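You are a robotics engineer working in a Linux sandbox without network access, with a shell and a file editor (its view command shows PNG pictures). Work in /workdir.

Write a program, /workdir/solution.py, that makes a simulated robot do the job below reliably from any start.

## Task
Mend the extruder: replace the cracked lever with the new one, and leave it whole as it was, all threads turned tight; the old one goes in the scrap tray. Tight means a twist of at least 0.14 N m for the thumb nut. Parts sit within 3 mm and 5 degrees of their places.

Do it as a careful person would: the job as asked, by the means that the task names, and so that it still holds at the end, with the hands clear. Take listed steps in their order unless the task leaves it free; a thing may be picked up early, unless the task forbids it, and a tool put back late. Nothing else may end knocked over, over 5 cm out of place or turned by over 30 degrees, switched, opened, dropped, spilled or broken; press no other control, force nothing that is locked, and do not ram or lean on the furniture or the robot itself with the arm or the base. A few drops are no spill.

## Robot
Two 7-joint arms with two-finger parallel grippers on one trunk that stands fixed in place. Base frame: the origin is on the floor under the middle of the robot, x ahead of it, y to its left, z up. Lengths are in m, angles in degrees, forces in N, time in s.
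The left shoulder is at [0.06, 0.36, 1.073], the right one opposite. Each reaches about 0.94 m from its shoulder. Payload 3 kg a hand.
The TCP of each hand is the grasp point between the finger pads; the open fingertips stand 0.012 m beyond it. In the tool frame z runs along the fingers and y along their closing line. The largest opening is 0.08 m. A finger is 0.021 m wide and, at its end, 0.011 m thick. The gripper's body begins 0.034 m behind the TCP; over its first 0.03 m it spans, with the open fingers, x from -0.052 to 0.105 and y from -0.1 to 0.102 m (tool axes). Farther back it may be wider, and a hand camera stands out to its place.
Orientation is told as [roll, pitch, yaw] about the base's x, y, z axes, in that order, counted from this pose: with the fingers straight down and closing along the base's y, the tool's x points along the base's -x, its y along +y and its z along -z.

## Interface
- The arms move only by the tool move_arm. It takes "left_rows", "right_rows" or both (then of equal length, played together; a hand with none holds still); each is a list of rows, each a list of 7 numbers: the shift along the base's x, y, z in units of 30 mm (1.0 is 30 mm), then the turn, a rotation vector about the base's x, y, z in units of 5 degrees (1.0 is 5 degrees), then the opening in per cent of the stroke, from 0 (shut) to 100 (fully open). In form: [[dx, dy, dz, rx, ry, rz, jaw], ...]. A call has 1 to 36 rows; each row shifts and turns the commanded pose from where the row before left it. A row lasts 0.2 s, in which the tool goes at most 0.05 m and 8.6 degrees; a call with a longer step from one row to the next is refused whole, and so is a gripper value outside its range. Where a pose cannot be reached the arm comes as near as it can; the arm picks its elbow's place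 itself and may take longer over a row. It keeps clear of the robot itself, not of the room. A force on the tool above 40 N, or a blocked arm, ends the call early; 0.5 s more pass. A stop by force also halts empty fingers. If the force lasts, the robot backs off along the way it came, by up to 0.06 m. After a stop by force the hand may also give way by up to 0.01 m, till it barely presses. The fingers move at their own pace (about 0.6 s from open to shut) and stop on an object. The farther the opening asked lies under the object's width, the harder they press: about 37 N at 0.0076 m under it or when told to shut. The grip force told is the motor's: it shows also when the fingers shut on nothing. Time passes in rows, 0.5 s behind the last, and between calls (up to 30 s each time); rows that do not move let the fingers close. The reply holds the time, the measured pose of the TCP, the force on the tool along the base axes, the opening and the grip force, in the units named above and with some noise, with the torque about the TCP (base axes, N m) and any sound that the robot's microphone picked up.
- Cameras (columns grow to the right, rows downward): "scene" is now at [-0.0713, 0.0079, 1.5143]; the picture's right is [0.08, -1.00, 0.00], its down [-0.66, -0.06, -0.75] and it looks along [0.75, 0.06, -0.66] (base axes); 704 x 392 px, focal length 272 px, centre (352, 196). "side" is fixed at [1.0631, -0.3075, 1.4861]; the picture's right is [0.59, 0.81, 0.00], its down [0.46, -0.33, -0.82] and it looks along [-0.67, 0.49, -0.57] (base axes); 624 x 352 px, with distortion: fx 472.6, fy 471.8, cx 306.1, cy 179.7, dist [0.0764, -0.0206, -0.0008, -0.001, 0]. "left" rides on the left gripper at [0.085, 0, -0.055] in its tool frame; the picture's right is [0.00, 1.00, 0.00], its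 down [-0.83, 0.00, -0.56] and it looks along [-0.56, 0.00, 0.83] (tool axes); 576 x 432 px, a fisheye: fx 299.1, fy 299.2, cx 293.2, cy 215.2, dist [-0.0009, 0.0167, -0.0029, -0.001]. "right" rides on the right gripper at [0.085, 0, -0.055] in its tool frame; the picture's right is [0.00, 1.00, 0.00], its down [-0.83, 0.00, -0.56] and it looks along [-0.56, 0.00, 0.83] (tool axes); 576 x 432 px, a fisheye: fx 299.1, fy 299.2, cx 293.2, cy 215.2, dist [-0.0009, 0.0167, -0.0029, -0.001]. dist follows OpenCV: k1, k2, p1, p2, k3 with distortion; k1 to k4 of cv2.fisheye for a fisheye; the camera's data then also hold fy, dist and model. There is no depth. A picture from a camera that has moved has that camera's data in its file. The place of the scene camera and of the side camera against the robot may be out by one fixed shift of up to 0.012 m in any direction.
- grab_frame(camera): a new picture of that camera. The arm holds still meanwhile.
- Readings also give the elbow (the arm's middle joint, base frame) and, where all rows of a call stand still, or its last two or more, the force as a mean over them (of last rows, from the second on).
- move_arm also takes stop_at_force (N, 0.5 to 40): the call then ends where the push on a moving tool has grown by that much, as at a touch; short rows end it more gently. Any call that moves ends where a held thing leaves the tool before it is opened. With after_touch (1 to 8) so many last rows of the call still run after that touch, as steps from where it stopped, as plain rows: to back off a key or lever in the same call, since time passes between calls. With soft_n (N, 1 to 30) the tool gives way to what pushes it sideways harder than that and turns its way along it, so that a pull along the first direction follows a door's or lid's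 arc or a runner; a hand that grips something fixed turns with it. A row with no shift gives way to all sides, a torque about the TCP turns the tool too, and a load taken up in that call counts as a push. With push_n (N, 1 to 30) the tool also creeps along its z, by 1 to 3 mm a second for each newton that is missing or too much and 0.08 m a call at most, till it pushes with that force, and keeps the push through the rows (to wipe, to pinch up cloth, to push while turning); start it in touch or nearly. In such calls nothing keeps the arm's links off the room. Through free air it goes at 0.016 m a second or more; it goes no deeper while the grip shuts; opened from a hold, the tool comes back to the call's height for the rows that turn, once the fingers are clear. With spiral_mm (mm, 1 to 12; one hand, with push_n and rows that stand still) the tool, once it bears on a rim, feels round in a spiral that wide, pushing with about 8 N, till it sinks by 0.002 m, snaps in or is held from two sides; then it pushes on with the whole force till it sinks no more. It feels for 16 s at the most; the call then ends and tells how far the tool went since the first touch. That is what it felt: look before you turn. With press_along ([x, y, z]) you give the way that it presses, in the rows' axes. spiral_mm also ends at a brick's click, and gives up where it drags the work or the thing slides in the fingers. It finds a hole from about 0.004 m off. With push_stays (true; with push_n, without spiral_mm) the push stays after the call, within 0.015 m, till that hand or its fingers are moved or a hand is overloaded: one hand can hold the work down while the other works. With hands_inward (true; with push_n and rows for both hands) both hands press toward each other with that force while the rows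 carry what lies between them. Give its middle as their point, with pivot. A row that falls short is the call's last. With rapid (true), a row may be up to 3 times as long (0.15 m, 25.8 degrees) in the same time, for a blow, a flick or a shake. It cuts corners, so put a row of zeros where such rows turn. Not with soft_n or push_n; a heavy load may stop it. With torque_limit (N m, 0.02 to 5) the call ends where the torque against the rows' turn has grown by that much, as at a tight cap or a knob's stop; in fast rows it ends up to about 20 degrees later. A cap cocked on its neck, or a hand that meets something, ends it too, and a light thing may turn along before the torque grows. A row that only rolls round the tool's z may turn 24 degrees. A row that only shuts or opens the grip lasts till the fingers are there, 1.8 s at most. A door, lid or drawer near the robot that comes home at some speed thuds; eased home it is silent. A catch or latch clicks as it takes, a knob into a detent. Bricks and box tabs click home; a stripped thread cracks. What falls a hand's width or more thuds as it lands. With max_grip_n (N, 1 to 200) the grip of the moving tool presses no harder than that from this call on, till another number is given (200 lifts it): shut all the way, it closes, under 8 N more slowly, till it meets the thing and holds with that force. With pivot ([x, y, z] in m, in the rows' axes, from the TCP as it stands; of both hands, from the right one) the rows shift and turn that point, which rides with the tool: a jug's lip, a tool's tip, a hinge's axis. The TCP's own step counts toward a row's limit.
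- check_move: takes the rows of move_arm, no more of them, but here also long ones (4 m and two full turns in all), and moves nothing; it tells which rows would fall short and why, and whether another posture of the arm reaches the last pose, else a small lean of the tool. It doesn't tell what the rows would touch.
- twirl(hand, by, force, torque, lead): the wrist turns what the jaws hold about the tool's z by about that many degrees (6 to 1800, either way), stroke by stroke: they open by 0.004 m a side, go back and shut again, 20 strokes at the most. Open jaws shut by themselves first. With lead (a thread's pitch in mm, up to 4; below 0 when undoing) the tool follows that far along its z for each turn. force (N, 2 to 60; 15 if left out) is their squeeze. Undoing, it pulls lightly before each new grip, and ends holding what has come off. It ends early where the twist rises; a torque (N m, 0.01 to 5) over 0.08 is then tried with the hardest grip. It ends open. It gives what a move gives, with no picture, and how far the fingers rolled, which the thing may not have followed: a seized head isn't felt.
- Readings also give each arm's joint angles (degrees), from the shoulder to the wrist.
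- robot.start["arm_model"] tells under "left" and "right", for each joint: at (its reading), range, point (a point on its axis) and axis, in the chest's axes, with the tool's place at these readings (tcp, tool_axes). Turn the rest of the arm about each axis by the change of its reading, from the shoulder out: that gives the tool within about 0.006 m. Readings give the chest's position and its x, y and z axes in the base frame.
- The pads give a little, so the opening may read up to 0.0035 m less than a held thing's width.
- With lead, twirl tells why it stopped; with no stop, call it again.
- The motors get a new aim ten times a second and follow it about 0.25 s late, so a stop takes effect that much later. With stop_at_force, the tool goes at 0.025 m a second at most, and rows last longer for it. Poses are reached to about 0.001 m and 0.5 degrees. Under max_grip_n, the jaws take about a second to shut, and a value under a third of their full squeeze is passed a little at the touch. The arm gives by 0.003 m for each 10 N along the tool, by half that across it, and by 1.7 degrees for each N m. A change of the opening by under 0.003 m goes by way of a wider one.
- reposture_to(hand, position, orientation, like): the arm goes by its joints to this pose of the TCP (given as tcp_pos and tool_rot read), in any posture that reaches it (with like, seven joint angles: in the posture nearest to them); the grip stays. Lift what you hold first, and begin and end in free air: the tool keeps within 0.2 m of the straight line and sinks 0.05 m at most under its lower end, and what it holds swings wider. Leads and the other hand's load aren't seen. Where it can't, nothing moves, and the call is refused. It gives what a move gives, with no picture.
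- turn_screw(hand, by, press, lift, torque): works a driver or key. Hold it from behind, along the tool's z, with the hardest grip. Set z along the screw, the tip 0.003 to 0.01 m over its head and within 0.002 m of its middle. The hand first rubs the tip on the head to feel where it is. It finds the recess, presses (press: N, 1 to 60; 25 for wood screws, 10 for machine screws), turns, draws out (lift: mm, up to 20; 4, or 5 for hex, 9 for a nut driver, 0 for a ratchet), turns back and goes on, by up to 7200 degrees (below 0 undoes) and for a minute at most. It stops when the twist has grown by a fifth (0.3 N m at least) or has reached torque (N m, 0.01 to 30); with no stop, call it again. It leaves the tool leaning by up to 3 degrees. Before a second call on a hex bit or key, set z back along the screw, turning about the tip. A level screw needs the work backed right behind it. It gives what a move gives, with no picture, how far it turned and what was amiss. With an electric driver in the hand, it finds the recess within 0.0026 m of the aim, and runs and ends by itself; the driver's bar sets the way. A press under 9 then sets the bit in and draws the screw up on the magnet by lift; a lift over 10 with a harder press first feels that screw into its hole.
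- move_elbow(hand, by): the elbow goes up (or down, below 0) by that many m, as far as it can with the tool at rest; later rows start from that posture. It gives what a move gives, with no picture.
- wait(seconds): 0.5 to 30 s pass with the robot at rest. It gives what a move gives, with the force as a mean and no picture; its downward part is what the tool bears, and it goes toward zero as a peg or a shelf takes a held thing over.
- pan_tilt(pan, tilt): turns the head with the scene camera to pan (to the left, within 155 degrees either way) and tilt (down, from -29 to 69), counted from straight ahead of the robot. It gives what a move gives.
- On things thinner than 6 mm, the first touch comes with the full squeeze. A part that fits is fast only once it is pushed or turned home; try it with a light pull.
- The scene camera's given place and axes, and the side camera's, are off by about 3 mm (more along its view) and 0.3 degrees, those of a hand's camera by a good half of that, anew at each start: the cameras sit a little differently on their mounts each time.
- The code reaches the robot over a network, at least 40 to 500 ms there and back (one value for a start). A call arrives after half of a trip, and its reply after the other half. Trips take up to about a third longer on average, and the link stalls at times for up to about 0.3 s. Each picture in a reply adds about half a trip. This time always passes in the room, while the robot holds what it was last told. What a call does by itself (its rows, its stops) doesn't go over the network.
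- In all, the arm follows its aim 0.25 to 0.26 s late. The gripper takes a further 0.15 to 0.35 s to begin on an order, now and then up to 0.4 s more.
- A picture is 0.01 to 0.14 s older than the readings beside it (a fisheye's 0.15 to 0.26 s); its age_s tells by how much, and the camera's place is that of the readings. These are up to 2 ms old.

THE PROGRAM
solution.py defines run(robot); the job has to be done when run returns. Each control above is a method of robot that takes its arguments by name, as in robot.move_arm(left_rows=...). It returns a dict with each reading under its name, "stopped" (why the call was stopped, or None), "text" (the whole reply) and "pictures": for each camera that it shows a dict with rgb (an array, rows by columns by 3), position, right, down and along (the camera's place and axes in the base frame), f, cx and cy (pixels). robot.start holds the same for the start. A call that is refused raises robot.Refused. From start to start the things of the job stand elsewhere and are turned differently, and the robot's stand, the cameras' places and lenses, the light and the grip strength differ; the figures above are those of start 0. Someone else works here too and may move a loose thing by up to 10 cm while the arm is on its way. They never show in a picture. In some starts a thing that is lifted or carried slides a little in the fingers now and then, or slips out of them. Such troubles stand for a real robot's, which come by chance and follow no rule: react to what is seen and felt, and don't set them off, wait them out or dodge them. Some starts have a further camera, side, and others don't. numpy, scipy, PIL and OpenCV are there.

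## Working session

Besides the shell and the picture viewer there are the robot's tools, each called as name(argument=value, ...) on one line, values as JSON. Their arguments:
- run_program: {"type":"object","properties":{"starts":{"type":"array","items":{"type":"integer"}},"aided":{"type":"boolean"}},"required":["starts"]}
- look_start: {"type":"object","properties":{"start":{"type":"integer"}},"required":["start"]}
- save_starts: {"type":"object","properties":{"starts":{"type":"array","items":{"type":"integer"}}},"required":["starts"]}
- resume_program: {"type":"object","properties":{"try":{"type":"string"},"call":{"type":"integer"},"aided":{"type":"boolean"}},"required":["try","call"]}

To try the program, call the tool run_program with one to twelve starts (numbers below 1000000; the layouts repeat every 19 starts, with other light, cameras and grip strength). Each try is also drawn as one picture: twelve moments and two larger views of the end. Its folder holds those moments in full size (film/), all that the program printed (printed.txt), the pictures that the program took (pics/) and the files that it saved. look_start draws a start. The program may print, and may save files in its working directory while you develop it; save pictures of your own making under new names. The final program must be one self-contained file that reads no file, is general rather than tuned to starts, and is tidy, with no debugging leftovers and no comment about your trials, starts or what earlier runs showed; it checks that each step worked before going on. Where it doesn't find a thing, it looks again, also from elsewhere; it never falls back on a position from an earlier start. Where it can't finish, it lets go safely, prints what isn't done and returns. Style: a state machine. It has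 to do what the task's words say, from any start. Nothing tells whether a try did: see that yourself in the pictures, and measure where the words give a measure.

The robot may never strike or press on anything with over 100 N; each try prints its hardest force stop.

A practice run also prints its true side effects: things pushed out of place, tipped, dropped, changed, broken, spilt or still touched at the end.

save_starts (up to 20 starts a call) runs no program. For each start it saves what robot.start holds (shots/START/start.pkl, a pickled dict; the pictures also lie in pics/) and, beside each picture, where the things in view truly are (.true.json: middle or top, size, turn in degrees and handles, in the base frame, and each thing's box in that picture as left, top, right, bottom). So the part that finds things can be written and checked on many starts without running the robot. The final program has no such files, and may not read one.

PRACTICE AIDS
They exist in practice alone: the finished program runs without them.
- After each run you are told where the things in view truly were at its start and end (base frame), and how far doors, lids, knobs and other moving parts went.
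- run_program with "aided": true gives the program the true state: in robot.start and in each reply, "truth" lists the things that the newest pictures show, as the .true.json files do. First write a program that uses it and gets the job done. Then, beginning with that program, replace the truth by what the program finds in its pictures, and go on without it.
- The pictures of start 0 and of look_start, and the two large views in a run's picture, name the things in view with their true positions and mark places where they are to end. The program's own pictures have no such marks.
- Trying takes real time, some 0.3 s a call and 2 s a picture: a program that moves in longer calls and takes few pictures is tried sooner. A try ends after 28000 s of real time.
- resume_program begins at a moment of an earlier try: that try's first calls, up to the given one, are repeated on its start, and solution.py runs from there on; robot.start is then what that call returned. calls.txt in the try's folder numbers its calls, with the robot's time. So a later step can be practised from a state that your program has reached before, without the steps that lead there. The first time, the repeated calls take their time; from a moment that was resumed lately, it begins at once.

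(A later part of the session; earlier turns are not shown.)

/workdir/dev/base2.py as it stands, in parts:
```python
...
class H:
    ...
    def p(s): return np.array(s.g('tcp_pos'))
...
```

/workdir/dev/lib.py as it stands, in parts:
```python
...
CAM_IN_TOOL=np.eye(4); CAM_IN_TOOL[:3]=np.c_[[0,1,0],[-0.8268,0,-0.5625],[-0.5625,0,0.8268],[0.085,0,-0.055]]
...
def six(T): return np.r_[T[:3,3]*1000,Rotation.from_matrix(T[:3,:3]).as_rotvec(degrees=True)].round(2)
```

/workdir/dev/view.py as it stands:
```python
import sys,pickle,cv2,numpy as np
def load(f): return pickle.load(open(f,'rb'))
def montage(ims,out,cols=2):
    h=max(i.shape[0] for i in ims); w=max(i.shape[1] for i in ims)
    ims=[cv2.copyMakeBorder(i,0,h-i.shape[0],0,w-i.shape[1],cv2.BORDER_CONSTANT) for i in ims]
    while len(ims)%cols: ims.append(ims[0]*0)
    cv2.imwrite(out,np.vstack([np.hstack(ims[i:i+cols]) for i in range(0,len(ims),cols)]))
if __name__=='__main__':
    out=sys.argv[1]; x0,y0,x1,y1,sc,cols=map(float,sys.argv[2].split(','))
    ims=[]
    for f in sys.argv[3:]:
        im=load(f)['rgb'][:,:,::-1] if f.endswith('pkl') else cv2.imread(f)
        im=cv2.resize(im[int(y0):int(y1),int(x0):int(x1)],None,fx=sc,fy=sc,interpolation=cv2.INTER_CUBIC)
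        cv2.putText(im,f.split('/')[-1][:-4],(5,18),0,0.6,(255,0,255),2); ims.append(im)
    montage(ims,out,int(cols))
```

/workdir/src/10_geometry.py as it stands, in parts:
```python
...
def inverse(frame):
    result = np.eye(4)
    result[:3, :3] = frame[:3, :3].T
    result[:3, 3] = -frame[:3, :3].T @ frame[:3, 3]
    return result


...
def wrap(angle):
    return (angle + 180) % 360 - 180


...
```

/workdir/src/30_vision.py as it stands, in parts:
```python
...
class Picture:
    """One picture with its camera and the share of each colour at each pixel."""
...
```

View /workdir/v/a.png

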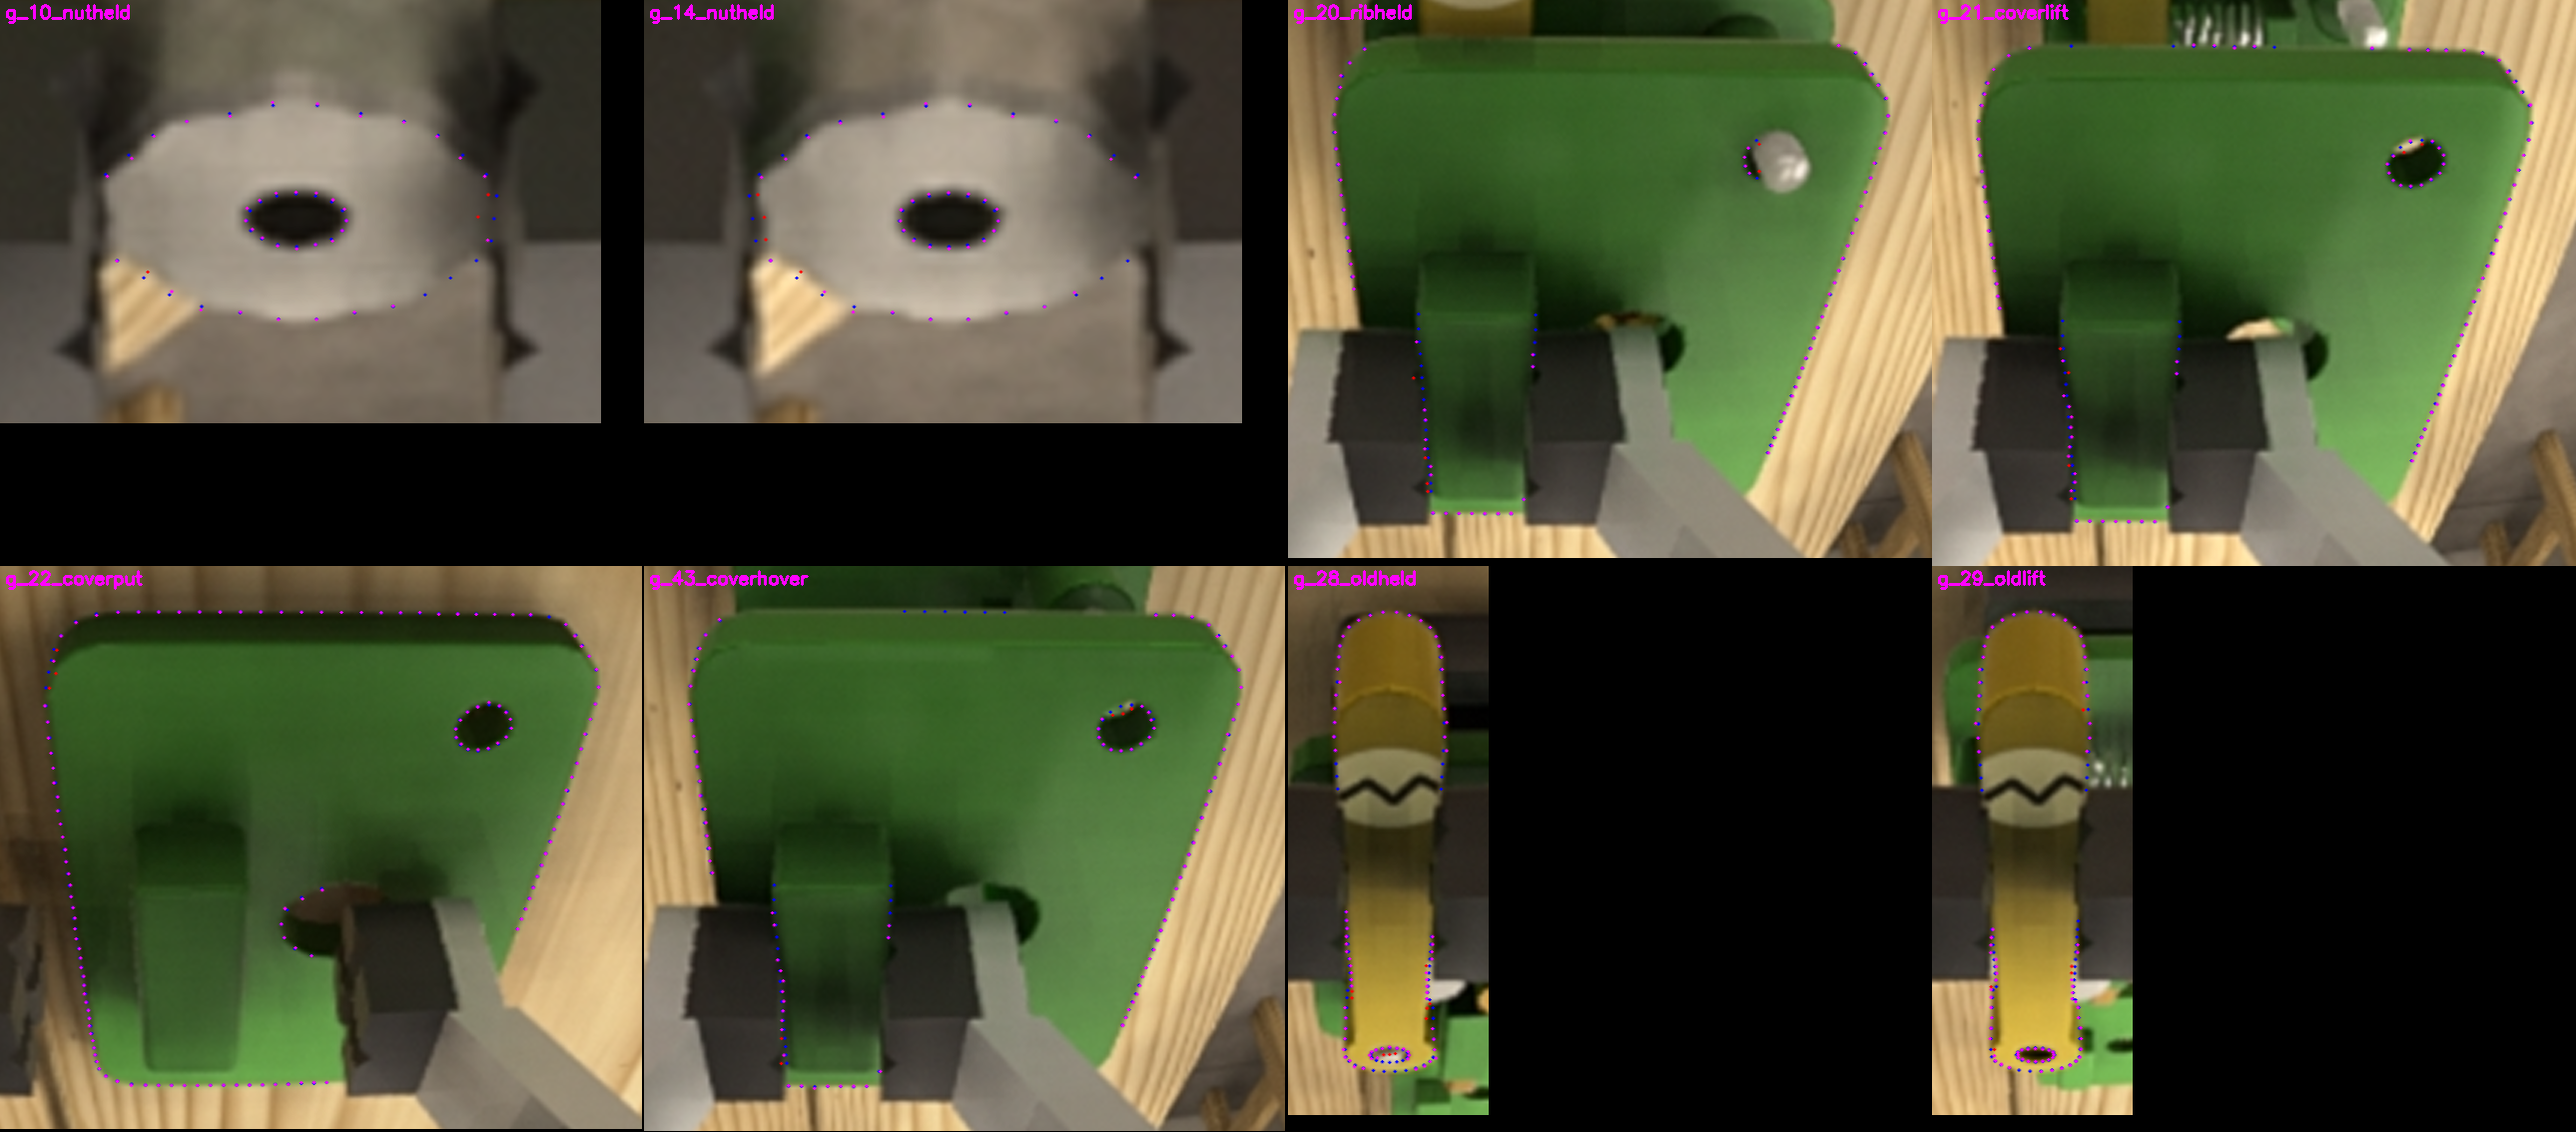

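```bash
cd /workdir; python3 - <<'EOF'
import pickle,numpy as np
s=pickle.load(open('shots/0/start.pkl','rb'))
print([k for k in s]); print(s['arm_model']['left'])
for i in range(19):
    s=pickle.load(open(f'shots/{i}/start.pkl','rb'))
    print(i,s['chest position'],s['left_tcp_pos'],s['left_tool_rot'],s['right_tcp_pos'],s['right_tool_rot'],s['left_joint angles'][6],s['right_joint angles'][6],list(s['pictures']),s['head pan, tilt'])
EOF
grep -l check_move dev/*.py; head -c 1500 runs/008_start0/calls.txt; ls runs/008_start0/pics | head; grep -h -i "check\|reach" runs/00[2-7]*/printed.txt | cut -c1-400 | head -20; sed -n 1,30p runs/007_start0/printed.txt | cut -c1-260
```

```text
['stopped', 'text', 'time_s', 'left_tcp_pos', 'left_tool_rot', 'left_wrist_force', 'left_torque', 'left_finger_gap', 'left_gripper_force', 'left_joint angles', 'left_elbow', 'right_tcp_pos', 'right_tool_rot', 'right_wrist_force', 'right_torque', 'right_finger_gap', 'right_gripper_force', 'right_joint angles', 'right_elbow', 'chest position', 'chest axes', 'head pan, tilt', 'pictures', 'arm_model']
{'at': [0.2, -7.49, 2.7, 109.38, 0.36, 78.1, 2.8], 'range': [[-164.0, 164.0], [-99.0, 99.0], [-164.0, 164.0], [6.0, 174.0], [-164.0, 164.0], [-33.0, 179.0], [-209.0, 119.0]], 'point': [[0.06, 0.36, 0.0], [0.06, 0.36, 0.0], [0.0188, 0.3601, 0.3133], [0.1005, 0.356, 0.324], [0.4928, 0.3363, 0.3256], [0.4928, 0.3363, 0.3256], [0.5807, 0.332, 0.2186]], 'axis': [[0.0, 0.0, -1.0], [0.0034, 1.0, 0.0], [0.1303, -0.0004, -0.9915], [0.0501, 0.9987, 0.0061], [-0.9773, 0.0477, 0.2062], [0.0488, 0.9988, 0.0], [0.0, 0.0, 1.0]], 'slides': [False, False, False, False, False, False, False], 'tcp': [0.5807, 0.332, 0.1186], 'tool_axes': [[-1.0, 0.0, 0.0], [0.0, 1.0, 0.0], [0.0, 0.0, -1.0]]}
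0 [-0.0, 0.0001, 1.0729] [0.5807, 0.3319, 1.1915] [0.0, 0.0, 0.0] [0.5122, -0.1321, 1.1881] [0.0, 0.0, 0.0] 2.8 26.0 ['scene', 'right', 'left', 'side'] [4.9, 41.4]
1 [-0.0001, 0.0002, 1.0731] [0.6395, 0.2541, 1.2243] [0.0, 0.0, 0.0] [0.5355, -0.2645, 1.235] [0.0, 0.0, 0.0] 10.6 10.4 ['scene', 'right', 'left', 'side'] [-5.6, 42.5]
2 [0.0, -0.0, 1.073] [0.5787, 0.2138, 1.2322] [0.0, 0.0, 0.0] [0.5046, -0.2667, 1.2412] [0.0, 0.0, 0.0] 15.5 10.4 ['scene', 'right', 'left', 'side'] [-10.0, 39.2]
3 [0.0, 0.0001, 1.073] [0.5829, 0.2663, 1.1799] [-0.1, 0.0, -0.1] [0.5457, -0.2708, 1.2536] [0.0, 0.0, 0.0] 9.7 9.7 ['scene', 'right', 'left', 'side'] [-2.4, 43.0]
4 [0.0001, -0.0001, 1.0731] [0.6179, 0.1875, 1.2053] [0.0, 0.0, 0.0] [0.6049, -0.2641, 1.2422] [0.0, 0.0, 0.0] 17.4 9.9 ['scene', 'right', 'left', 'side'] [-9.6, 42.1]
5 [0.0002, 0.0001, 1.0729] [0.6133, 0.2899, 1.1788] [0.0, 0.0, 0.0] [0.5538, -0.2072, 1.247] [0.0, 0.0, 0.0] 7.1 16.6 ['scene', 'right', 'left', 'side'] [-4.4, 35.4]
6 [0.0001, -0.0001, 1.0729] [0.4668, 0.1324, 1.2731] [0.0, 0.0, 0.0] [0.5015, -0.3, 1.1744] [0.0, 0.0, 0.0] 26.8 6.4 ['scene', 'right', 'left', 'side'] [-5.7, 43.8]
7 [-0.0001, -0.0002, 1.073] [0.454, 0.3442, 1.2274] [0.0, 0.0, 0.0] [0.6161, -0.1089, 1.1862] [0.0, 0.0, 0.0] 2.9 24.7 ['scene', 'right', 'left', 'side'] [7.3, 41.8]
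8 [-0.0001, -0.0001, 1.073] [0.535, 0.282, 1.1727] [0.0, 0.0, 0.0] [0.4554, -0.1671, 1.2655] [0.0, 0.0, 0.0] 8.4 23.1 ['scene', 'right', 'left', 'side'] [3.0, 40.3]
9 [-0.0001, 0.0001, 1.073] [0.6359, 0.2519, 1.2055] [0.0, 0.0, 0.0] [0.6318, -0.2643, 1.2225] [0.0, 0.0, 0.0] 10.9 9.7 ['scene', 'right', 'left', 'side'] [4.4, 40.1]
10 [0.0, 0.0001, 1.073] [0.4644, 0.2278, 1.1782] [0.0, 0.0, 0.0] [0.5033, -0.1701, 1.2375] [0.0, 0.0, 0.0] 15.0 21.5 ['scene', 'right', 'left', 'side'] [-0.4, 35.9]
11 [-0.0002, -0.0001, 1.0729] [0.5134, 0.2831, 1.2184] [0.0, 0.0, 0.0] [0.5819, -0.3011, 1.2178] [0.0, 0.0, 0.0] 8.2 6.3 ['scene', 'right', 'left', 'side'] [-2.1, 43.0]
12 [0.0003, -0.0, 1.073] [0.5049, 0.1428, 1.232] [0.0, 0.0, 0.0] [0.6079, -0.3121, 1.2069] [0.0, 0.0, 0.0] 24.9 4.9 ['scene', 'right', 'left', 'side'] [-5.9, 41.5]
13 [-0.0, 0.0, 1.073] [0.5424, 0.208, 1.2327] [0.0, 0.0, 0.0] [0.5616, -0.1687, 1.2299] [0.0, 0.0, 0.0] 16.6 20.5 ['scene', 'right', 'left', 'side'] [-4.4, 38.0]
14 [0.0001, -0.0001, 1.073] [0.5138, 0.2314, 1.1841] [0.0, 0.0, 0.0] [0.4953, -0.1463, 1.2244] [0.0, 0.0, 0.0] 13.8 24.4 ['scene', 'right', 'left', 'side'] [-5.5, 40.7]
15 [-0.0001, -0.0001, 1.073] [0.5322, 0.3422, 1.2158] [0.0, 0.0, 0.0] [0.5053, -0.1605, 1.2017] [0.0, 0.0, 0.0] 2.7 22.5 ['scene', 'right', 'left', 'side'] [5.6, 42.3]
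16 [0.0001, 0.0001, 1.0728] [0.6033, 0.2256, 1.1732] [0.0, 0.0, 0.0] [0.504, -0.2031, 1.1702] [0.0, 0.0, 0.0] 13.8 17.0 ['scene', 'right', 'left', 'side'] [-0.1, 39.9]
17 [0.0001, 0.0002, 1.0731] [0.5873, 0.1662, 1.1817] [0.0, 0.0, 0.0] [0.5124, -0.2146, 1.2769] [0.0, 0.0, 0.0] 20.2 15.8 ['scene', 'right', 'left', 'side'] [-5.2, 41.3]
18 [0.0001, 0.0, 1.0732] [0.4967, 0.2516, 1.2719] [0.0, 0.0, 0.0] [0.5699, -0.2504, 1.1954] [0.0, 0.0, 0.0] 12.2 11.6 ['scene', 'right', 'left', 'side'] [1.0, 44.9]
1 2.4 s move_arm
2 3.5 s wait
3 3.5 s grab_frame
4 6.0 s move_arm
5 7.0 s wait
6 7.1 s grab_frame
7 9.5 s move_arm
8 10.6 s wait
9 10.7 s grab_frame
10 13.1 s move_arm
11 14.2 s wait
12 14.2 s grab_frame
13 16.7 s move_arm
14 17.8 s wait
15 17.8 s grab_frame
16 20.4 s move_arm
17 21.5 s wait
18 21.6 s grab_frame
19 25.1 s move_arm
20 26.2 s wait
21 26.2 s grab_frame
22 28.9 s move_arm
23 30.0 s wait
24 30.1 s grab_frame
25 31.4 s move_arm
26 32.5 s wait
27 32.6 s grab_frame
28 35.2 s move_arm
29 36.1 s move_arm
30 37.1 s move_arm
31 38.1 s move_arm
32 39.1 s move_arm
33 40.1 s wait
34 40.2 s grab_frame
35 45.0 s move_arm
36 49.0 s move_arm
37 53.7 s move_arm
38 57.7 s move_arm
39 62.5 s move_arm
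40 66.2 s move_arm
41 71.0 s move_arm
42 74.8 s move_arm
43 79.6 s move_arm
44 80.8 s move_arm
45 81.5 s move_arm
46 82.6 s wait
47 82.7 s grab_frame
48 88.9 s move_arm
49 90.0 s move_arm
50 91.3 s move_arm
51 92.5 s move_arm
52 93.6 s wait
53 93.7 s grab_frame
54 94.5 s move_arm
55 95.6 s wait
56 95.6 s grab_frame
57 97.1 s move_arm
58 100.2 s move_arm
59 101.2 s move_arm
60 102.2 s wait
61 102.3 s grab_frame
62 107.2 s move_arm
63 111.0 s move_arm
64 115.8 s move_arm
65 119.6 s move_arm
66 124.4 s move_arm
67 128.2 s move_arm
68 133.1 s move_arm
69 136.9 s move_arm
70 141.5 s move_arm
71 142.7 s move_arm
72 143.4 s move_arm
73 144.5 s wait
74 144.6 s grab_frame
75 150.8 s move_arm
76 152.0 s move_arm
77 153.3 s move_arm
78 154.5 s move_arm
79 155.6 s wait
80 155.6 s grab_frame
81 15000_left.json
000_left.png
000_right.json
000_right.png
000_scene.json
000_scene.png
000_side.json
000_side.png
003_left.json
003_left.png
    TEXT: right hand out of reach, approached as far as the arm can: row 1 (row 1: joint 7 at its end (1 is at the shoulder); short by 0.009 m and 8.0 degrees) | right joints allow a turn about the tool's z of: [330.0, 0.0]
    TEXT: right hand out of reach, approached as far as the arm can: row 1 (row 1: joint 7 at its end (1 is at the shoulder); short by 0.003 m and 8.0 degrees) | right joints allow a turn about the tool's z of: [330.0, 0.0]
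    TEXT: right hand out of reach, approached as far as the arm can: row 1 (row 1: joint 7 at its end (1 is at the shoulder); short by 0.004 m and 8.0 degrees) | right joints allow a turn about the tool's z of: [330.0, 0.0]
    TEXT: right hand out of reach, approached as far as the arm can: row 1 (row 1: joint 7 at its end (1 is at the shoulder); short by 0.004 m and 8.0 degrees) | right joints allow a turn about the tool's z of: [330.0, 0.0]
    TEXT: right hand out of reach, approached as far as the arm can: row 1 (row 1: joint 7 at its end (1 is at the shoulder); short by 0.01 m and 0.0 degrees) | right joints allow a turn about the tool's z of: [330.0, 0.0]
    TEXT: right hand out of reach, approached as far as the arm can: row 1 (row 1: joint 7 at its end (1 is at the shoulder); short by 0.01 m and 8.0 degrees) | right joints allow a turn about the tool's z of: [330.0, 0.0]
arrive 5.6 [-1.1  1.4 29.3] [-0.2, -0.3, 159.9] F [0.1, 1.4, 0.0] T [0.03, -0.01, 0.01] gap 0.0336 0.0 j7 -173.4  [] [(0.979, -135.0, 0)]
wait 6.7 [-1.2  1.4 29.6] [-0.1, -0.2, 160.2] F [0.1, -0.1, -0.3] T [0.01, 0.0, -0.01] gap 0.0336 0.0 j7 -173.2  ['left_mean force: [-0.05, -0.22, 0.18]', 'right_mean force: [0.33, 0.21, 0.13]'] [(0.979, -135.0, 0)]
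wait 7.7 [-1.2  1.4 29.5] [-0.1, -0.2, 160.2] F [0.8, -0.4, -0.4] T [-0.01, 0.01, 0.0] gap 0.0336 0.2 j7 -173.2  ['left_mean force: [-0.04, -0.05, -0.23]', 'right_mean force: [0.25, -0.03, 0.03]'] [(0.979, -135.0, 0)]
wait 8.8 [-1.2  1.4 29.5] [-0.1, -0.2, 160.2] F [0.2, -0.7, 0.4] T [-0.02, -0.03, 0.0] gap 0.0336 0.0 j7 -173.2  ['left_mean force: [-0.04, 0.06, 0.06]', 'right_mean force: [-0.23, 0.14, 0.13]'] [(0.979, -135.0, 0)]
wait 9.9 [-1.2  1.4 29.5] [-0.1, -0.2, 160.2] F [0.1, 0.8, -0.4] T [0.0, 0.02, 0.0] gap 0.0336 0.1 j7 -173.2  ['left_mean force: [0.02, -0.03, -0.11]', 'right_mean force: [0.0, -0.01, 0.06]'] [(0.979, -135.0, 0)]
down 10.7 [-1.3  0.7  0.9] [-0.1, -0.2, 160.2] F [0.1, -0.5, 0.3] T [0.03, -0.03, 0.02] gap 0.0336 0.0 j7 -172.6  [] [(0.979, -135.0, 0)]
wait 11.7 [-1.2  1.1  0.5] [-0.1, -0.2, 160.2] F [-0.2, -0.5, -0.3] T [-0.02, 0.0, 0.0] gap 0.0336 0.1 j7 -172.7  ['left_mean force: [0.24, 0.02, 0.14]', 'right_mean force: [-0.13, -0.26, -0.3]'] [(0.979, -135.0, 0)]
wait 12.8 [-1.2  1.1  0.5] [-0.1, -0.2, 160.2] F [0.3, 0.5, -0.6] T [-0.02, -0.02, -0.03] gap 0.0336 0.1 j7 -172.7  ['left_mean force: [-0.29, -0.17, 0.17]', 'right_mean force: [0.21, 0.1, -0.12]'] [(0.979, -135.0, 0)]
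wait 13.9 [-1.2  1.1  0.5] [-0.1, -0.2, 160.2] F [0.5, 0.3, 0.1] T [0.01, 0.0, 0.02] gap 0.0336 0.0 j7 -172.7  ['left_mean force: [-0.01, -0.07, -0.01]', 'right_mean force: [0.06, 0.28, 0.29]'] [(0.979, -135.0, 0)]
corr 14.8 [ 0.4  0.1 -0.6] [0.0, 0.1, 159.8] F [0.4, -1.2, 0.2] T [-0.01, 0.02, 0.04] gap 0.0336 0.0 j7 -173.0  [] [(0.979, -135.0, 0)]
corr 15.8 [ 0.5  0.1 -0.4] [0.0, 0.2, 159.8] F [0.2, -0.6, 0.3] T [-0.02, -0.01, 0.01] gap 0.0336 0.0 j7 -173.0  [] [(0.979, -135.0, 0)]
shut 17.6 [ 0.4 -0.2 -0.3] [0.1, 0.2, 160.1] F [-0.3, -0.9, 0.1] T [0.04, -0.01, 0.08] gap 0.0197 21.7 j7 -172.7  ['left_mean force: [-0.1, -0.29, -0.08]', 'right_mean force: [-0.01, -0.18, -0.08]'] [(0.979, -135.0, 0)]
break 18.4 [ 0.4 -0.2 -0.3] [0.0, 0.2, 160.4] F [-1.4, 1.3, 0.2] T [-0.04, -0.02, -0.08] gap 0.0197 21.7 j7 -172.4  [] [(0.979, -134.0, 0)]
break 19.2 [ 0.4 -0.2 -0.3] [0.0, 0.2, 160.8] F [0.5, -0.3, 0.2] T [0.0, -0.04, -0.08] gap 0.0197 21.7 j7 -172.0  [] [(0.979, -134.0, 0)]
break 19.9 [ 0.4 -0.2 -0.3] [0.0, 0.2, 161.2] F [-0.3, 0.2, 0.3] T [0.02, 0.0, -0.07] gap 0.0197 22.2 j7 -171.7  [] [(0.979, -134.0, 0)]
break 20.7 [ 0.4 -0.2 -0.3] [0.0, 0.2, 161.8] F [-0.1, 0.8, 0.4] T [-0.04, -0.08, -0.05] gap 0.0197 21.9 j7 -171.1  [] [(0.979, -133.0, 0)]
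break 21.5 [ 0.4 -0.2 -0.3] [0.0, 0.2, 162.2] F [-0.2, 0.9, -0.1] T [-0.16, -0.01, -0.07] gap 0.0197 21.0 j7 -170.7  [] [(0.979, -132.0, 0)]
break 22.3 [ 0.4 -0.2 -0.3] [0.0, 0.2, 162.8] F [-0.8, 0.3, 1.4] T [-0.11, -0.01, -0.05] gap 0.0197 21.8 j7 -170.1  [] [(0.979, -132.0, 0)]
turned 26.6 [-0.5 -0.1  0.2] [-0.1, 0.1, 80.3] F [-3.0, 0.7, -5.6] T [0.05, -0.02, 0.0] gap 0.0196 21.3 j7 95.4  ['left_mean force: [-3.46, 0.77, -5.54]', 'right_mean force: [-0.06, 0.02, 0.0]'] [(0.98, 149.0, 0)]
back 30.4 [ 0.5 -0.2  0. ] [-0.2, 0.2, 160.0] F [-0.4, 0.0, -0.3] T [0.03, -0.01, 0.01] gap 0.0334 0.1 j7 -172.5  [] [(0.98, 148.0, 0)]
shut 32.0 [ 0.3 -0.4  0. ] [-0.1, 0.1, 160.1] F [-1.0, -0.5, 0.2] T [0.0, -0.01, -0.05] gap 0.02 21.5 j7 -172.5  ['left_mean force: [-0.04, -0.38, -0.09]', 'right_mean force: [0.07, 0.09, -0.17]'] [(0.98, 148.0, 0)]
turned 35.5 [-0.3 -0.5  0.8] [0.2, 0.2, 80.2] F [-4.2, 0.2, -5.9] T [-0.04, -0.01, 0.03] gap 0.02 21.8 j7 95.2  ['left_mean force: [-3.73, 0.39, -5.34]', 'right_mean force: [-0.09, 0.15, -0.2]'] [(0.98, 69.0, 0)]
back 39.5 [-0.1 -0.6  1.3] [0.0, 0.0, 160.0] F [0.2, 0.0, -0.5] T [0.0, -0.02, -0.01] gap 0.0338 0.1 j7 -172.8  [] [(0.98, 69.0, 0)]
shut 41.1 [ 0.  -0.2  1.2] [0.0, 0.0, 160.0] F [0.2, 0.9, 0.1] T [-0.01, 0.04, 0.01] gap 0.0201 21.6 j7 -172.8  ['left_mean force: [0.25, 0.28, -0.06]', 'right_mean force: [0.08, -0.22, 0.05]'] [(0.98, 69.0, 0)]
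turned 44.7 [-0.2 -0.4  1.8] [0.1, -0.1, 80.2] F [-4.7, 2.2, -3.9] T [0.0, -0.02, -0.04] gap 0.0201 21.3 j7 95.4  ['left_mean force: [-4.59, 1.55, -3.41]', 'right_mean force: [-0.24, 0.24, -0.04]'] [(0.981, -11.0, 0)]
back 48.4 [ 0.3 -0.3  0.9] [0.1, 0.1, 159.9] F [0.7, -0.6, -0.9] T [0.04, 0.0, 0.0] gap 0.034 0.0 j7 -173.0  [] [(0.981, -10.0, 0)]
shut 51.3 [ 0.4 -0.3  0.8] [0.1, 0.1, 160.1] F [0.3, -0.3, 0.8] T [0.03, 0.01, 0.0] gap 0.0198 21.2 j7 -172.9  ['left_mean force: [-0.11, 0.02, 0.03]', 'right_mean force: [-0.13, 0.12, -0.03]'] [(0.981, -11.0, 0)]
turned 54.9 [-0.3 -0.7  1.4] [0.2, 0.2, 80.4] F [-2.9, 0.8, -4.3] T [0.02, -0.04, 0.04] gap 0.0198 21.1 j7 95.4  ['left_mean force: [-3.35, 0.43, -4.92]', 'right_mean force: [-0.08, 0.16, 0.29]'] [(0.981, -91.0, 0)]
back 58.9 [-0.1 -0.1  2.1] [0.0, 0.1, 159.8] F [-0.3, -0.4, 0.4] T [0.0, 0.0, -0.02] gap 0.0337 0.1 j7 -172.4  [] [(0.981, -91.0, 0)]
shut 60.8 [ 0.  -0.3  2.1] [0.1, 0.1, 159.9] F [0.2, 0.1, 0.1] T [0.01, 0.02, -0.01] gap 0.0192 21.4 j7 -172.4  ['left_mean force: [0.03, -0.05, -0.07]', 'right_mean force: [0.19, 0.0, -0.07]'] [(0.981, -91.0, 0)]
```

```bash
cd /workdir; cat > dev/t6.py <<'EOF'
exec(open('dev/lib.py').read())
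for f in sorted(glob.glob('runs/008_start0/g_*.pkl'))+sorted(glob.glob('runs/006_start0/g_*.pkl')):
    d=load(f); M=d['R']@FINGERS_DOWN; yaw=math.degrees(math.atan2(M[1,0],M[0,0])); p=d['tcp']; az=math.degrees(math.atan2(p[1]-0.36,p[0]-0.06))
    T=np.eye(4); T[:3,:3]=d['R']; T[:3,3]=p; told=Picture(d).told
    j=d.get('joints'); print(f[-22:],p,round(yaw),j,'off',None if j is None else round(wrap(j[6]-(yaw-az))),six(inverse(T)@told@inverse(CAM_IN_TOOL)))
EOF
python3 dev/t6.py; grep -n "reach" runs/008_start0/printed.txt | cut -c1-420 | head
```

```text
art0/g_00_closed70.pkl [0.671 0.103 1.014] 70 [15.0, 23.1, 9.1, 95.6, -4.2, 61.7, 95.2] off 3 [ 0.12  0.08 -0.17 -0.06 -0.08 -0.06]
tart0/g_01_closed0.pkl [0.688 0.083 1.016] 0 [8.9, 28.3, 18.3, 88.5, -9.4, 64.8, 29.6] off 5 [ 0.02  0.18 -0.06 -0.14  0.03 -0.03]
rt0/g_02_closed-70.pkl [0.674 0.064 1.015] -70 [2.1, 29.1, 29.0, 90.1, -14.9, 64.8, -35.9] off 9 [ 0.1  -0.2  -0.24  0.05  0.14 -0.02]
t0/g_03_closed-135.pkl [0.651 0.07  1.016] -135 [-8.9, 27.9, 41.4, 96.2, -20.2, 63.9, -96.8] off 12 [ 0.29 -0.04 -0.07  0.03  0.08 -0.08]
t0/g_04_closed-200.pkl [0.648 0.091 1.015] 160 [-19.7, 29.8, 52.2, 98.9, -25.4, 64.2, -159.5] off 16 [ 0.28  0.13 -0.29  0.09  0.01 -0.07]
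0/g_05_closedtiltA.pkl [0.666 0.082 1.029] -135 [-21.6, 19.4, 47.2, 115.4, -9.6, 28.2, -106.3] off 4 [ 0.04  0.17  0.18  0.12  0.03 -0.05]
0/g_06_closedtiltB.pkl [0.667 0.084 1.031] -135 [-0.2, 53.7, 53.5, 56.3, -41.8, 110.7, -93.2] off 17 [-0.13  0.07 -0.35  0.06  0.04 -0.01]
0/g_07_closedtiltC.pkl [0.667 0.082 1.029] -135 [-27.0, 47.3, 75.8, 95.8, -67.3, 80.9, -73.4] off 37 [ 0.22  0.15  0.1   0.08  0.05 -0.  ]
t0/g_08_closedhigh.pkl [0.666 0.083 1.101] -135 [-29.2, 50.8, 82.7, 83.3, -50.2, 88.5, -84.0] off 26 [-0.06  0.2  -0.18  0.09  0.04 -0.03]
_start0/g_09_nutat.pkl [0.676 0.115 0.987] 153 [-35.3, 64.5, 84.3, 93.1, -64.9, 83.5, -151.7] off 33 [ 0.21  0.17 -0.15  0.1  -0.1  -0.06]
tart0/g_10_nutheld.pkl [0.675 0.116 1.013] 81 [-14.1, 29.0, 42.6, 95.5, -21.0, 63.9, 115.6] off 13 [ 0.21 -0.08 -0.18 -0.01 -0.02  0.02]
start0/g_11_nutput.pkl [0.72  0.2   0.914] -135 [-36.0, 57.4, 66.5, 92.4, -55.8, 69.0, -92.3] off 29 [-0.13 -0.18  0.03  0.08  0.02 -0.04]
art0/g_12_nuttable.pkl [0.719 0.201 0.946] -135 [-36.9, 54.9, 68.3, 92.0, -53.4, 71.2, -93.3] off 28 [ 0.   -0.02 -0.19  0.08  0.01 -0.05]
_start0/g_13_nutat.pkl [0.634 0.074 0.987] 153 [-33.8, 57.1, 81.0, 99.1, -57.9, 77.5, -148.1] off 32 [ 0.13 -0.23 -0.44  0.02 -0.06  0.01]
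tart0/g_14_nutheld.pkl [0.635 0.073 1.015] 81 [-6.5, 23.5, 37.7, 100.6, -16.0, 61.6, 117.3] off 10 [ 0.45  0.05 -0.43 -0.07 -0.12 -0.07]
start0/g_15_nutput.pkl [0.766 0.154 0.915] -135 [-21.0, 60.5, 58.7, 74.8, -51.3, 72.2, -96.1] off 23 [ 0.01  0.36 -0.29  0.13  0.04  0.03]
art0/g_16_nuttable.pkl [0.765 0.154 0.945] -135 [-21.4, 58.0, 59.7, 74.8, -49.8, 73.9, -96.1] off 22 [-0.    0.31  0.04  0.03 -0.   -0.06]
t0/g_17_nonuts-135.pkl [0.652 0.068 1.014] -135 [-27.2, 44.9, 69.9, 94.3, -43.9, 72.6, -83.7] off 25 [-0.3  -0.16 -0.01  0.07  0.09 -0.03]
rt0/g_18_nonuts-45.pkl [0.68  0.07  1.016] -45 [-15.8, 38.6, 53.6, 88.0, -32.0, 70.0, -2.0] off 18 [-0.15  0.   -0.09 -0.08  0.07  0.  ]
art0/g_19_nonuts45.pkl [0.681 0.098 1.014] 45 [-9.4, 30.6, 39.5, 91.9, -20.8, 65.2, 80.2] off 12 [ 0.03  0.1  -0.35 -0.1  -0.07 -0.02]
tart0/g_20_ribheld.pkl [0.676 0.073 0.987] 45 [-6.1, 33.0, 38.1, 92.1, -22.0, 62.6, 82.8] off 13 [ 0.22  0.1  -0.25 -0.07  0.04  0.01]
rt0/g_21_coverlift.pkl [0.676 0.071 1.018] 45 [-6.1, 31.2, 38.6, 90.1, -20.4, 65.9, 82.0] off 12 [ 0.16  0.16 -0.04 -0.08 -0.06 -0.04]
art0/g_22_coverput.pkl [0.803 0.219 0.92 ] 45 [-9.5, 52.0, 31.6, 68.5, -26.8, 66.6, 67.7] off 12 [-0.01  0.11 -0.22 -0.06  0.02 -0.02]
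t0/g_23_covertable.pkl [0.801 0.219 0.959] 45 [-9.5, 49.2, 32.1, 67.3, -25.2, 70.3, 67.0] off 11 [ 0.03  0.16 -0.44 -0.13  0.01 -0.01]
art0/g_24_open-135.pkl [0.651 0.069 1.001] -135 [-25.9, 42.9, 66.4, 95.7, -41.6, 69.6, -85.0] off 24 [-0.06  0.07 -0.09  0.02  0.04 -0.04]
tart0/g_25_open-45.pkl [0.681 0.07  0.999] -45 [-13.4, 38.1, 49.5, 88.9, -30.3, 67.3, -3.0] off 17 [-0.11 -0.12 -0.23 -0.1   0.14 -0.05]
start0/g_26_open45.pkl [0.679 0.097 1.001] 45 [-5.3, 29.6, 34.2, 93.1, -18.3, 63.2, 78.7] off 11 [ 0.31 -0.19 -0.35 -0.07 -0.04  0.03]
tart0/g_27_atlever.pkl [0.65  0.046 0.973] 45 [-1.9, 30.9, 35.3, 96.3, -20.2, 59.3, 85.1] off 12 [ 0.16 -0.1  -0.26 -0.05  0.03  0.01]
tart0/g_28_oldheld.pkl [0.65  0.046 0.973] 45 [-1.9, 30.9, 35.3, 96.3, -20.2, 59.3, 85.1] off 12 [ 0.17  0.03 -0.25 -0.05  0.03  0.01]
tart0/g_29_oldlift.pkl [0.649 0.046 0.993] 45 [-2.0, 29.5, 35.7, 95.3, -19.0, 61.4, 84.5] off 11 [-0.2  -0.23 -0.27 -0.13  0.02 -0.07]
8_start0/g_30_tray.pkl [ 0.621 -0.023  1.013] 47 [-17.7, 83.2, 102.2, 85.5, -83.9, 102.8, 115.9] off 35 [ 0.2   0.1   0.03 -0.05  0.02 -0.02]
rt0/g_31_empty-135.pkl [0.651 0.067 1.   ] -135 [-30.3, 80.8, 99.0, 92.0, -80.3, 98.7, -71.5] off 37 [-0.02  0.2  -0.03  0.07  0.01 -0.06]
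art0/g_32_empty-45.pkl [0.681 0.07  0.999] -45 [-27.7, 77.2, 94.8, 85.5, -77.5, 95.7, 13.7] off 34 [ 0.35  0.15 -0.19 -0.04  0.08  0.02]
tart0/g_33_empty45.pkl [0.681 0.097 1.   ] 45 [-31.7, 73.8, 92.6, 88.2, -74.0, 93.3, 102.2] off 34 [ 0.05 -0.05 -0.25 -0.12 -0.03 -0.05]
start0/g_34_new-60.pkl [0.562 0.014 1.022] 21 [-30.9, 73.2, 98.4, 103.1, -71.5, 94.0, 95.5] off 40 [ 0.05 -0.23 -0.38 -0.09  0.02 -0.07]
_start0/g_35_new60.pkl [0.562 0.013 1.022] 21 [-30.9, 73.2, 98.4, 103.1, -71.5, 94.0, 95.5] off 40 [ 0.02 -0.14 -0.48 -0.09  0.01 -0.06]
_start0/g_36_new12.pkl [0.562 0.013 1.022] 21 [-30.9, 73.2, 98.4, 103.1, -71.5, 94.0, 95.5] off 40 [ 0.02 -0.14 -0.48 -0.09  0.02 -0.06]
tart0/g_37_newover.pkl [0.562 0.014 1.022] 21 [-30.9, 73.2, 98.4, 103.1, -71.5, 94.0, 95.5] off 40 [ 0.14 -0.18 -0.49 -0.09  0.01 -0.07]
_start0/g_38_newat.pkl [0.562 0.014 1.022] 21 [-30.9, 73.2, 98.4, 103.1, -71.5, 94.0, 95.5] off 40 [ 0.14 -0.18 -0.39 -0.09  0.01 -0.07]
tart0/g_39_newheld.pkl [0.562 0.014 1.022] 21 [-30.9, 73.2, 98.4, 103.1, -71.5, 94.0, 95.5] off 40 [ 0.14 -0.18 -0.39 -0.09  0.01 -0.07]
art0/g_40_newhover.pkl [0.65  0.046 0.988] 45 [-28.4, 73.9, 91.8, 91.1, -74.1, 91.3, 108.2] off 35 [ 0.15 -0.09 -0.3  -0.14 -0.   -0.03]
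_start0/g_41_newin.pkl [0.65  0.047 0.973] 45 [-28.3, 74.3, 90.3, 91.4, -74.3, 90.2, 108.2] off 35 [-0.19 -0.1  -0.18 -0.05 -0.02 -0.04]
tart0/g_42_newdone.pkl [0.652 0.045 1.013] 45 [-27.1, 72.5, 93.2, 88.4, -72.6, 93.8, 107.4] off 34 [ 0.11  0.07 -0.06 -0.07 -0.01 -0.05]
t0/g_43_coverhover.pkl [0.677 0.072 1.001] 45 [-29.0, 72.9, 91.6, 87.0, -73.1, 92.2, 103.3] off 34 [-0.02  0.14 -0.24 -0.1   0.01 -0.04]
rt0/g_44_coverdone.pkl [0.676 0.072 1.026] 45 [-28.2, 70.8, 92.4, 85.0, -70.9, 94.1, 102.9] off 33 [ 0.32 -0.07 -0.33 -0.1  -0.05 -0.05]
tart0/g_00_nutheld.pkl [0.677 0.116 1.026] 85 None off None [ 0.04  0.23 -0.13 -0.01 -0.12  0.02]
06_start0/g_01_put.pkl [0.72  0.199 0.914] -135 None off None [-0.32 -0.03 -0.15  0.08  0.07  0.01]
tart0/g_02_nutheld.pkl [0.633 0.074 1.031] 65 None off None [ 0.37 -0.01 -0.5  -0.14 -0.03 -0.05]
06_start0/g_03_put.pkl [0.752 0.168 0.92 ] -135 None off None [ 0.02 -0.01 -0.05  0.12  0.07 -0.05]
t0/g_04_nonuts-135.pkl [0.666 0.082 1.021] -135 None off None [ 0.07  0.24 -0.09  0.12  0.01 -0.03]
rt0/g_05_nonuts-45.pkl [0.666 0.083 1.02 ] -45 None off None [ 0.01 -0.04  0.12 -0.06  0.11 -0.03]
art0/g_06_nonuts45.pkl [0.666 0.083 1.02 ] 45 None off None [ 0.06 -0.14 -0.   -0.03  0.    0.  ]
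06_start0/g_07_rib.pkl [0.677 0.071 0.987] 45 None off None [ 0.09  0.03 -0.4  -0.04 -0.07 -0.05]
tart0/g_08_ribheld.pkl [0.676 0.072 0.987] 45 None off None [ 0.47 -0.27 -0.23 -0.06 -0.02 -0.02]
rt0/g_09_coverlift.pkl [0.676 0.072 1.016] 45 None off None [ 0.28 -0.12 -0.3  -0.07  0.    0.  ]
06_start0/g_10_put.pkl [0.799 0.217 0.919] 45 None off None [ 0.11  0.06 -0.24 -0.06  0.   -0.03]
start0/g_11_open45.pkl [0.666 0.085 1.   ] 45 None off None [-0.13 -0.07 -0.21 -0.08 -0.01 -0.05]
rt0/g_12_opentop45.pkl [0.716 0.134 1.001] 45 None off None [ 0.09 -0.12 -0.45 -0.07 -0.03 -0.01]
tart0/g_13_open-45.pkl [0.667 0.081 1.   ] -45 None off None [ 0.16 -0.1  -0.25  0.02  0.07 -0.1 ]
t0/g_14_opentop-45.pkl [0.715 0.034 1.   ] -45 None off None [ 0.04 -0.05  0.29 -0.1   0.1  -0.02]
art0/g_15_open-135.pkl [0.666 0.083 0.999] -135 None off None [ 0.06 -0.01 -0.09  0.14  0.04 -0.02]
0/g_16_opentop-135.pkl [0.616 0.033 1.001] -135 None off None [-0.14  0.25 -0.12  0.13  0.01 -0.02]
art0/g_17_open-210.pkl [0.666 0.084 1.   ] 150 None off None [ 0.02  0.07 -0.22  0.1  -0.05 -0.06]
0/g_18_opentop-210.pkl [0.607 0.12  1.001] 150 None off None [-0.25  0.25 -0.24  0.01 -0.06  0.01]
27:down 231.9 [ 0.6213 -0.0234  1.0133] [0.2, 0.0, 46.7] F [0.0, 0.9, -0.2] T [-0.01, 0.0, -0.02] gap 0.0099 36.9 j7 115.9  ['left hand out of reach, approached as far as the arm can: row 4 (row 4: the arm would meet the other arm; short by 0.003 m and 0.0 degrees)'] []
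```

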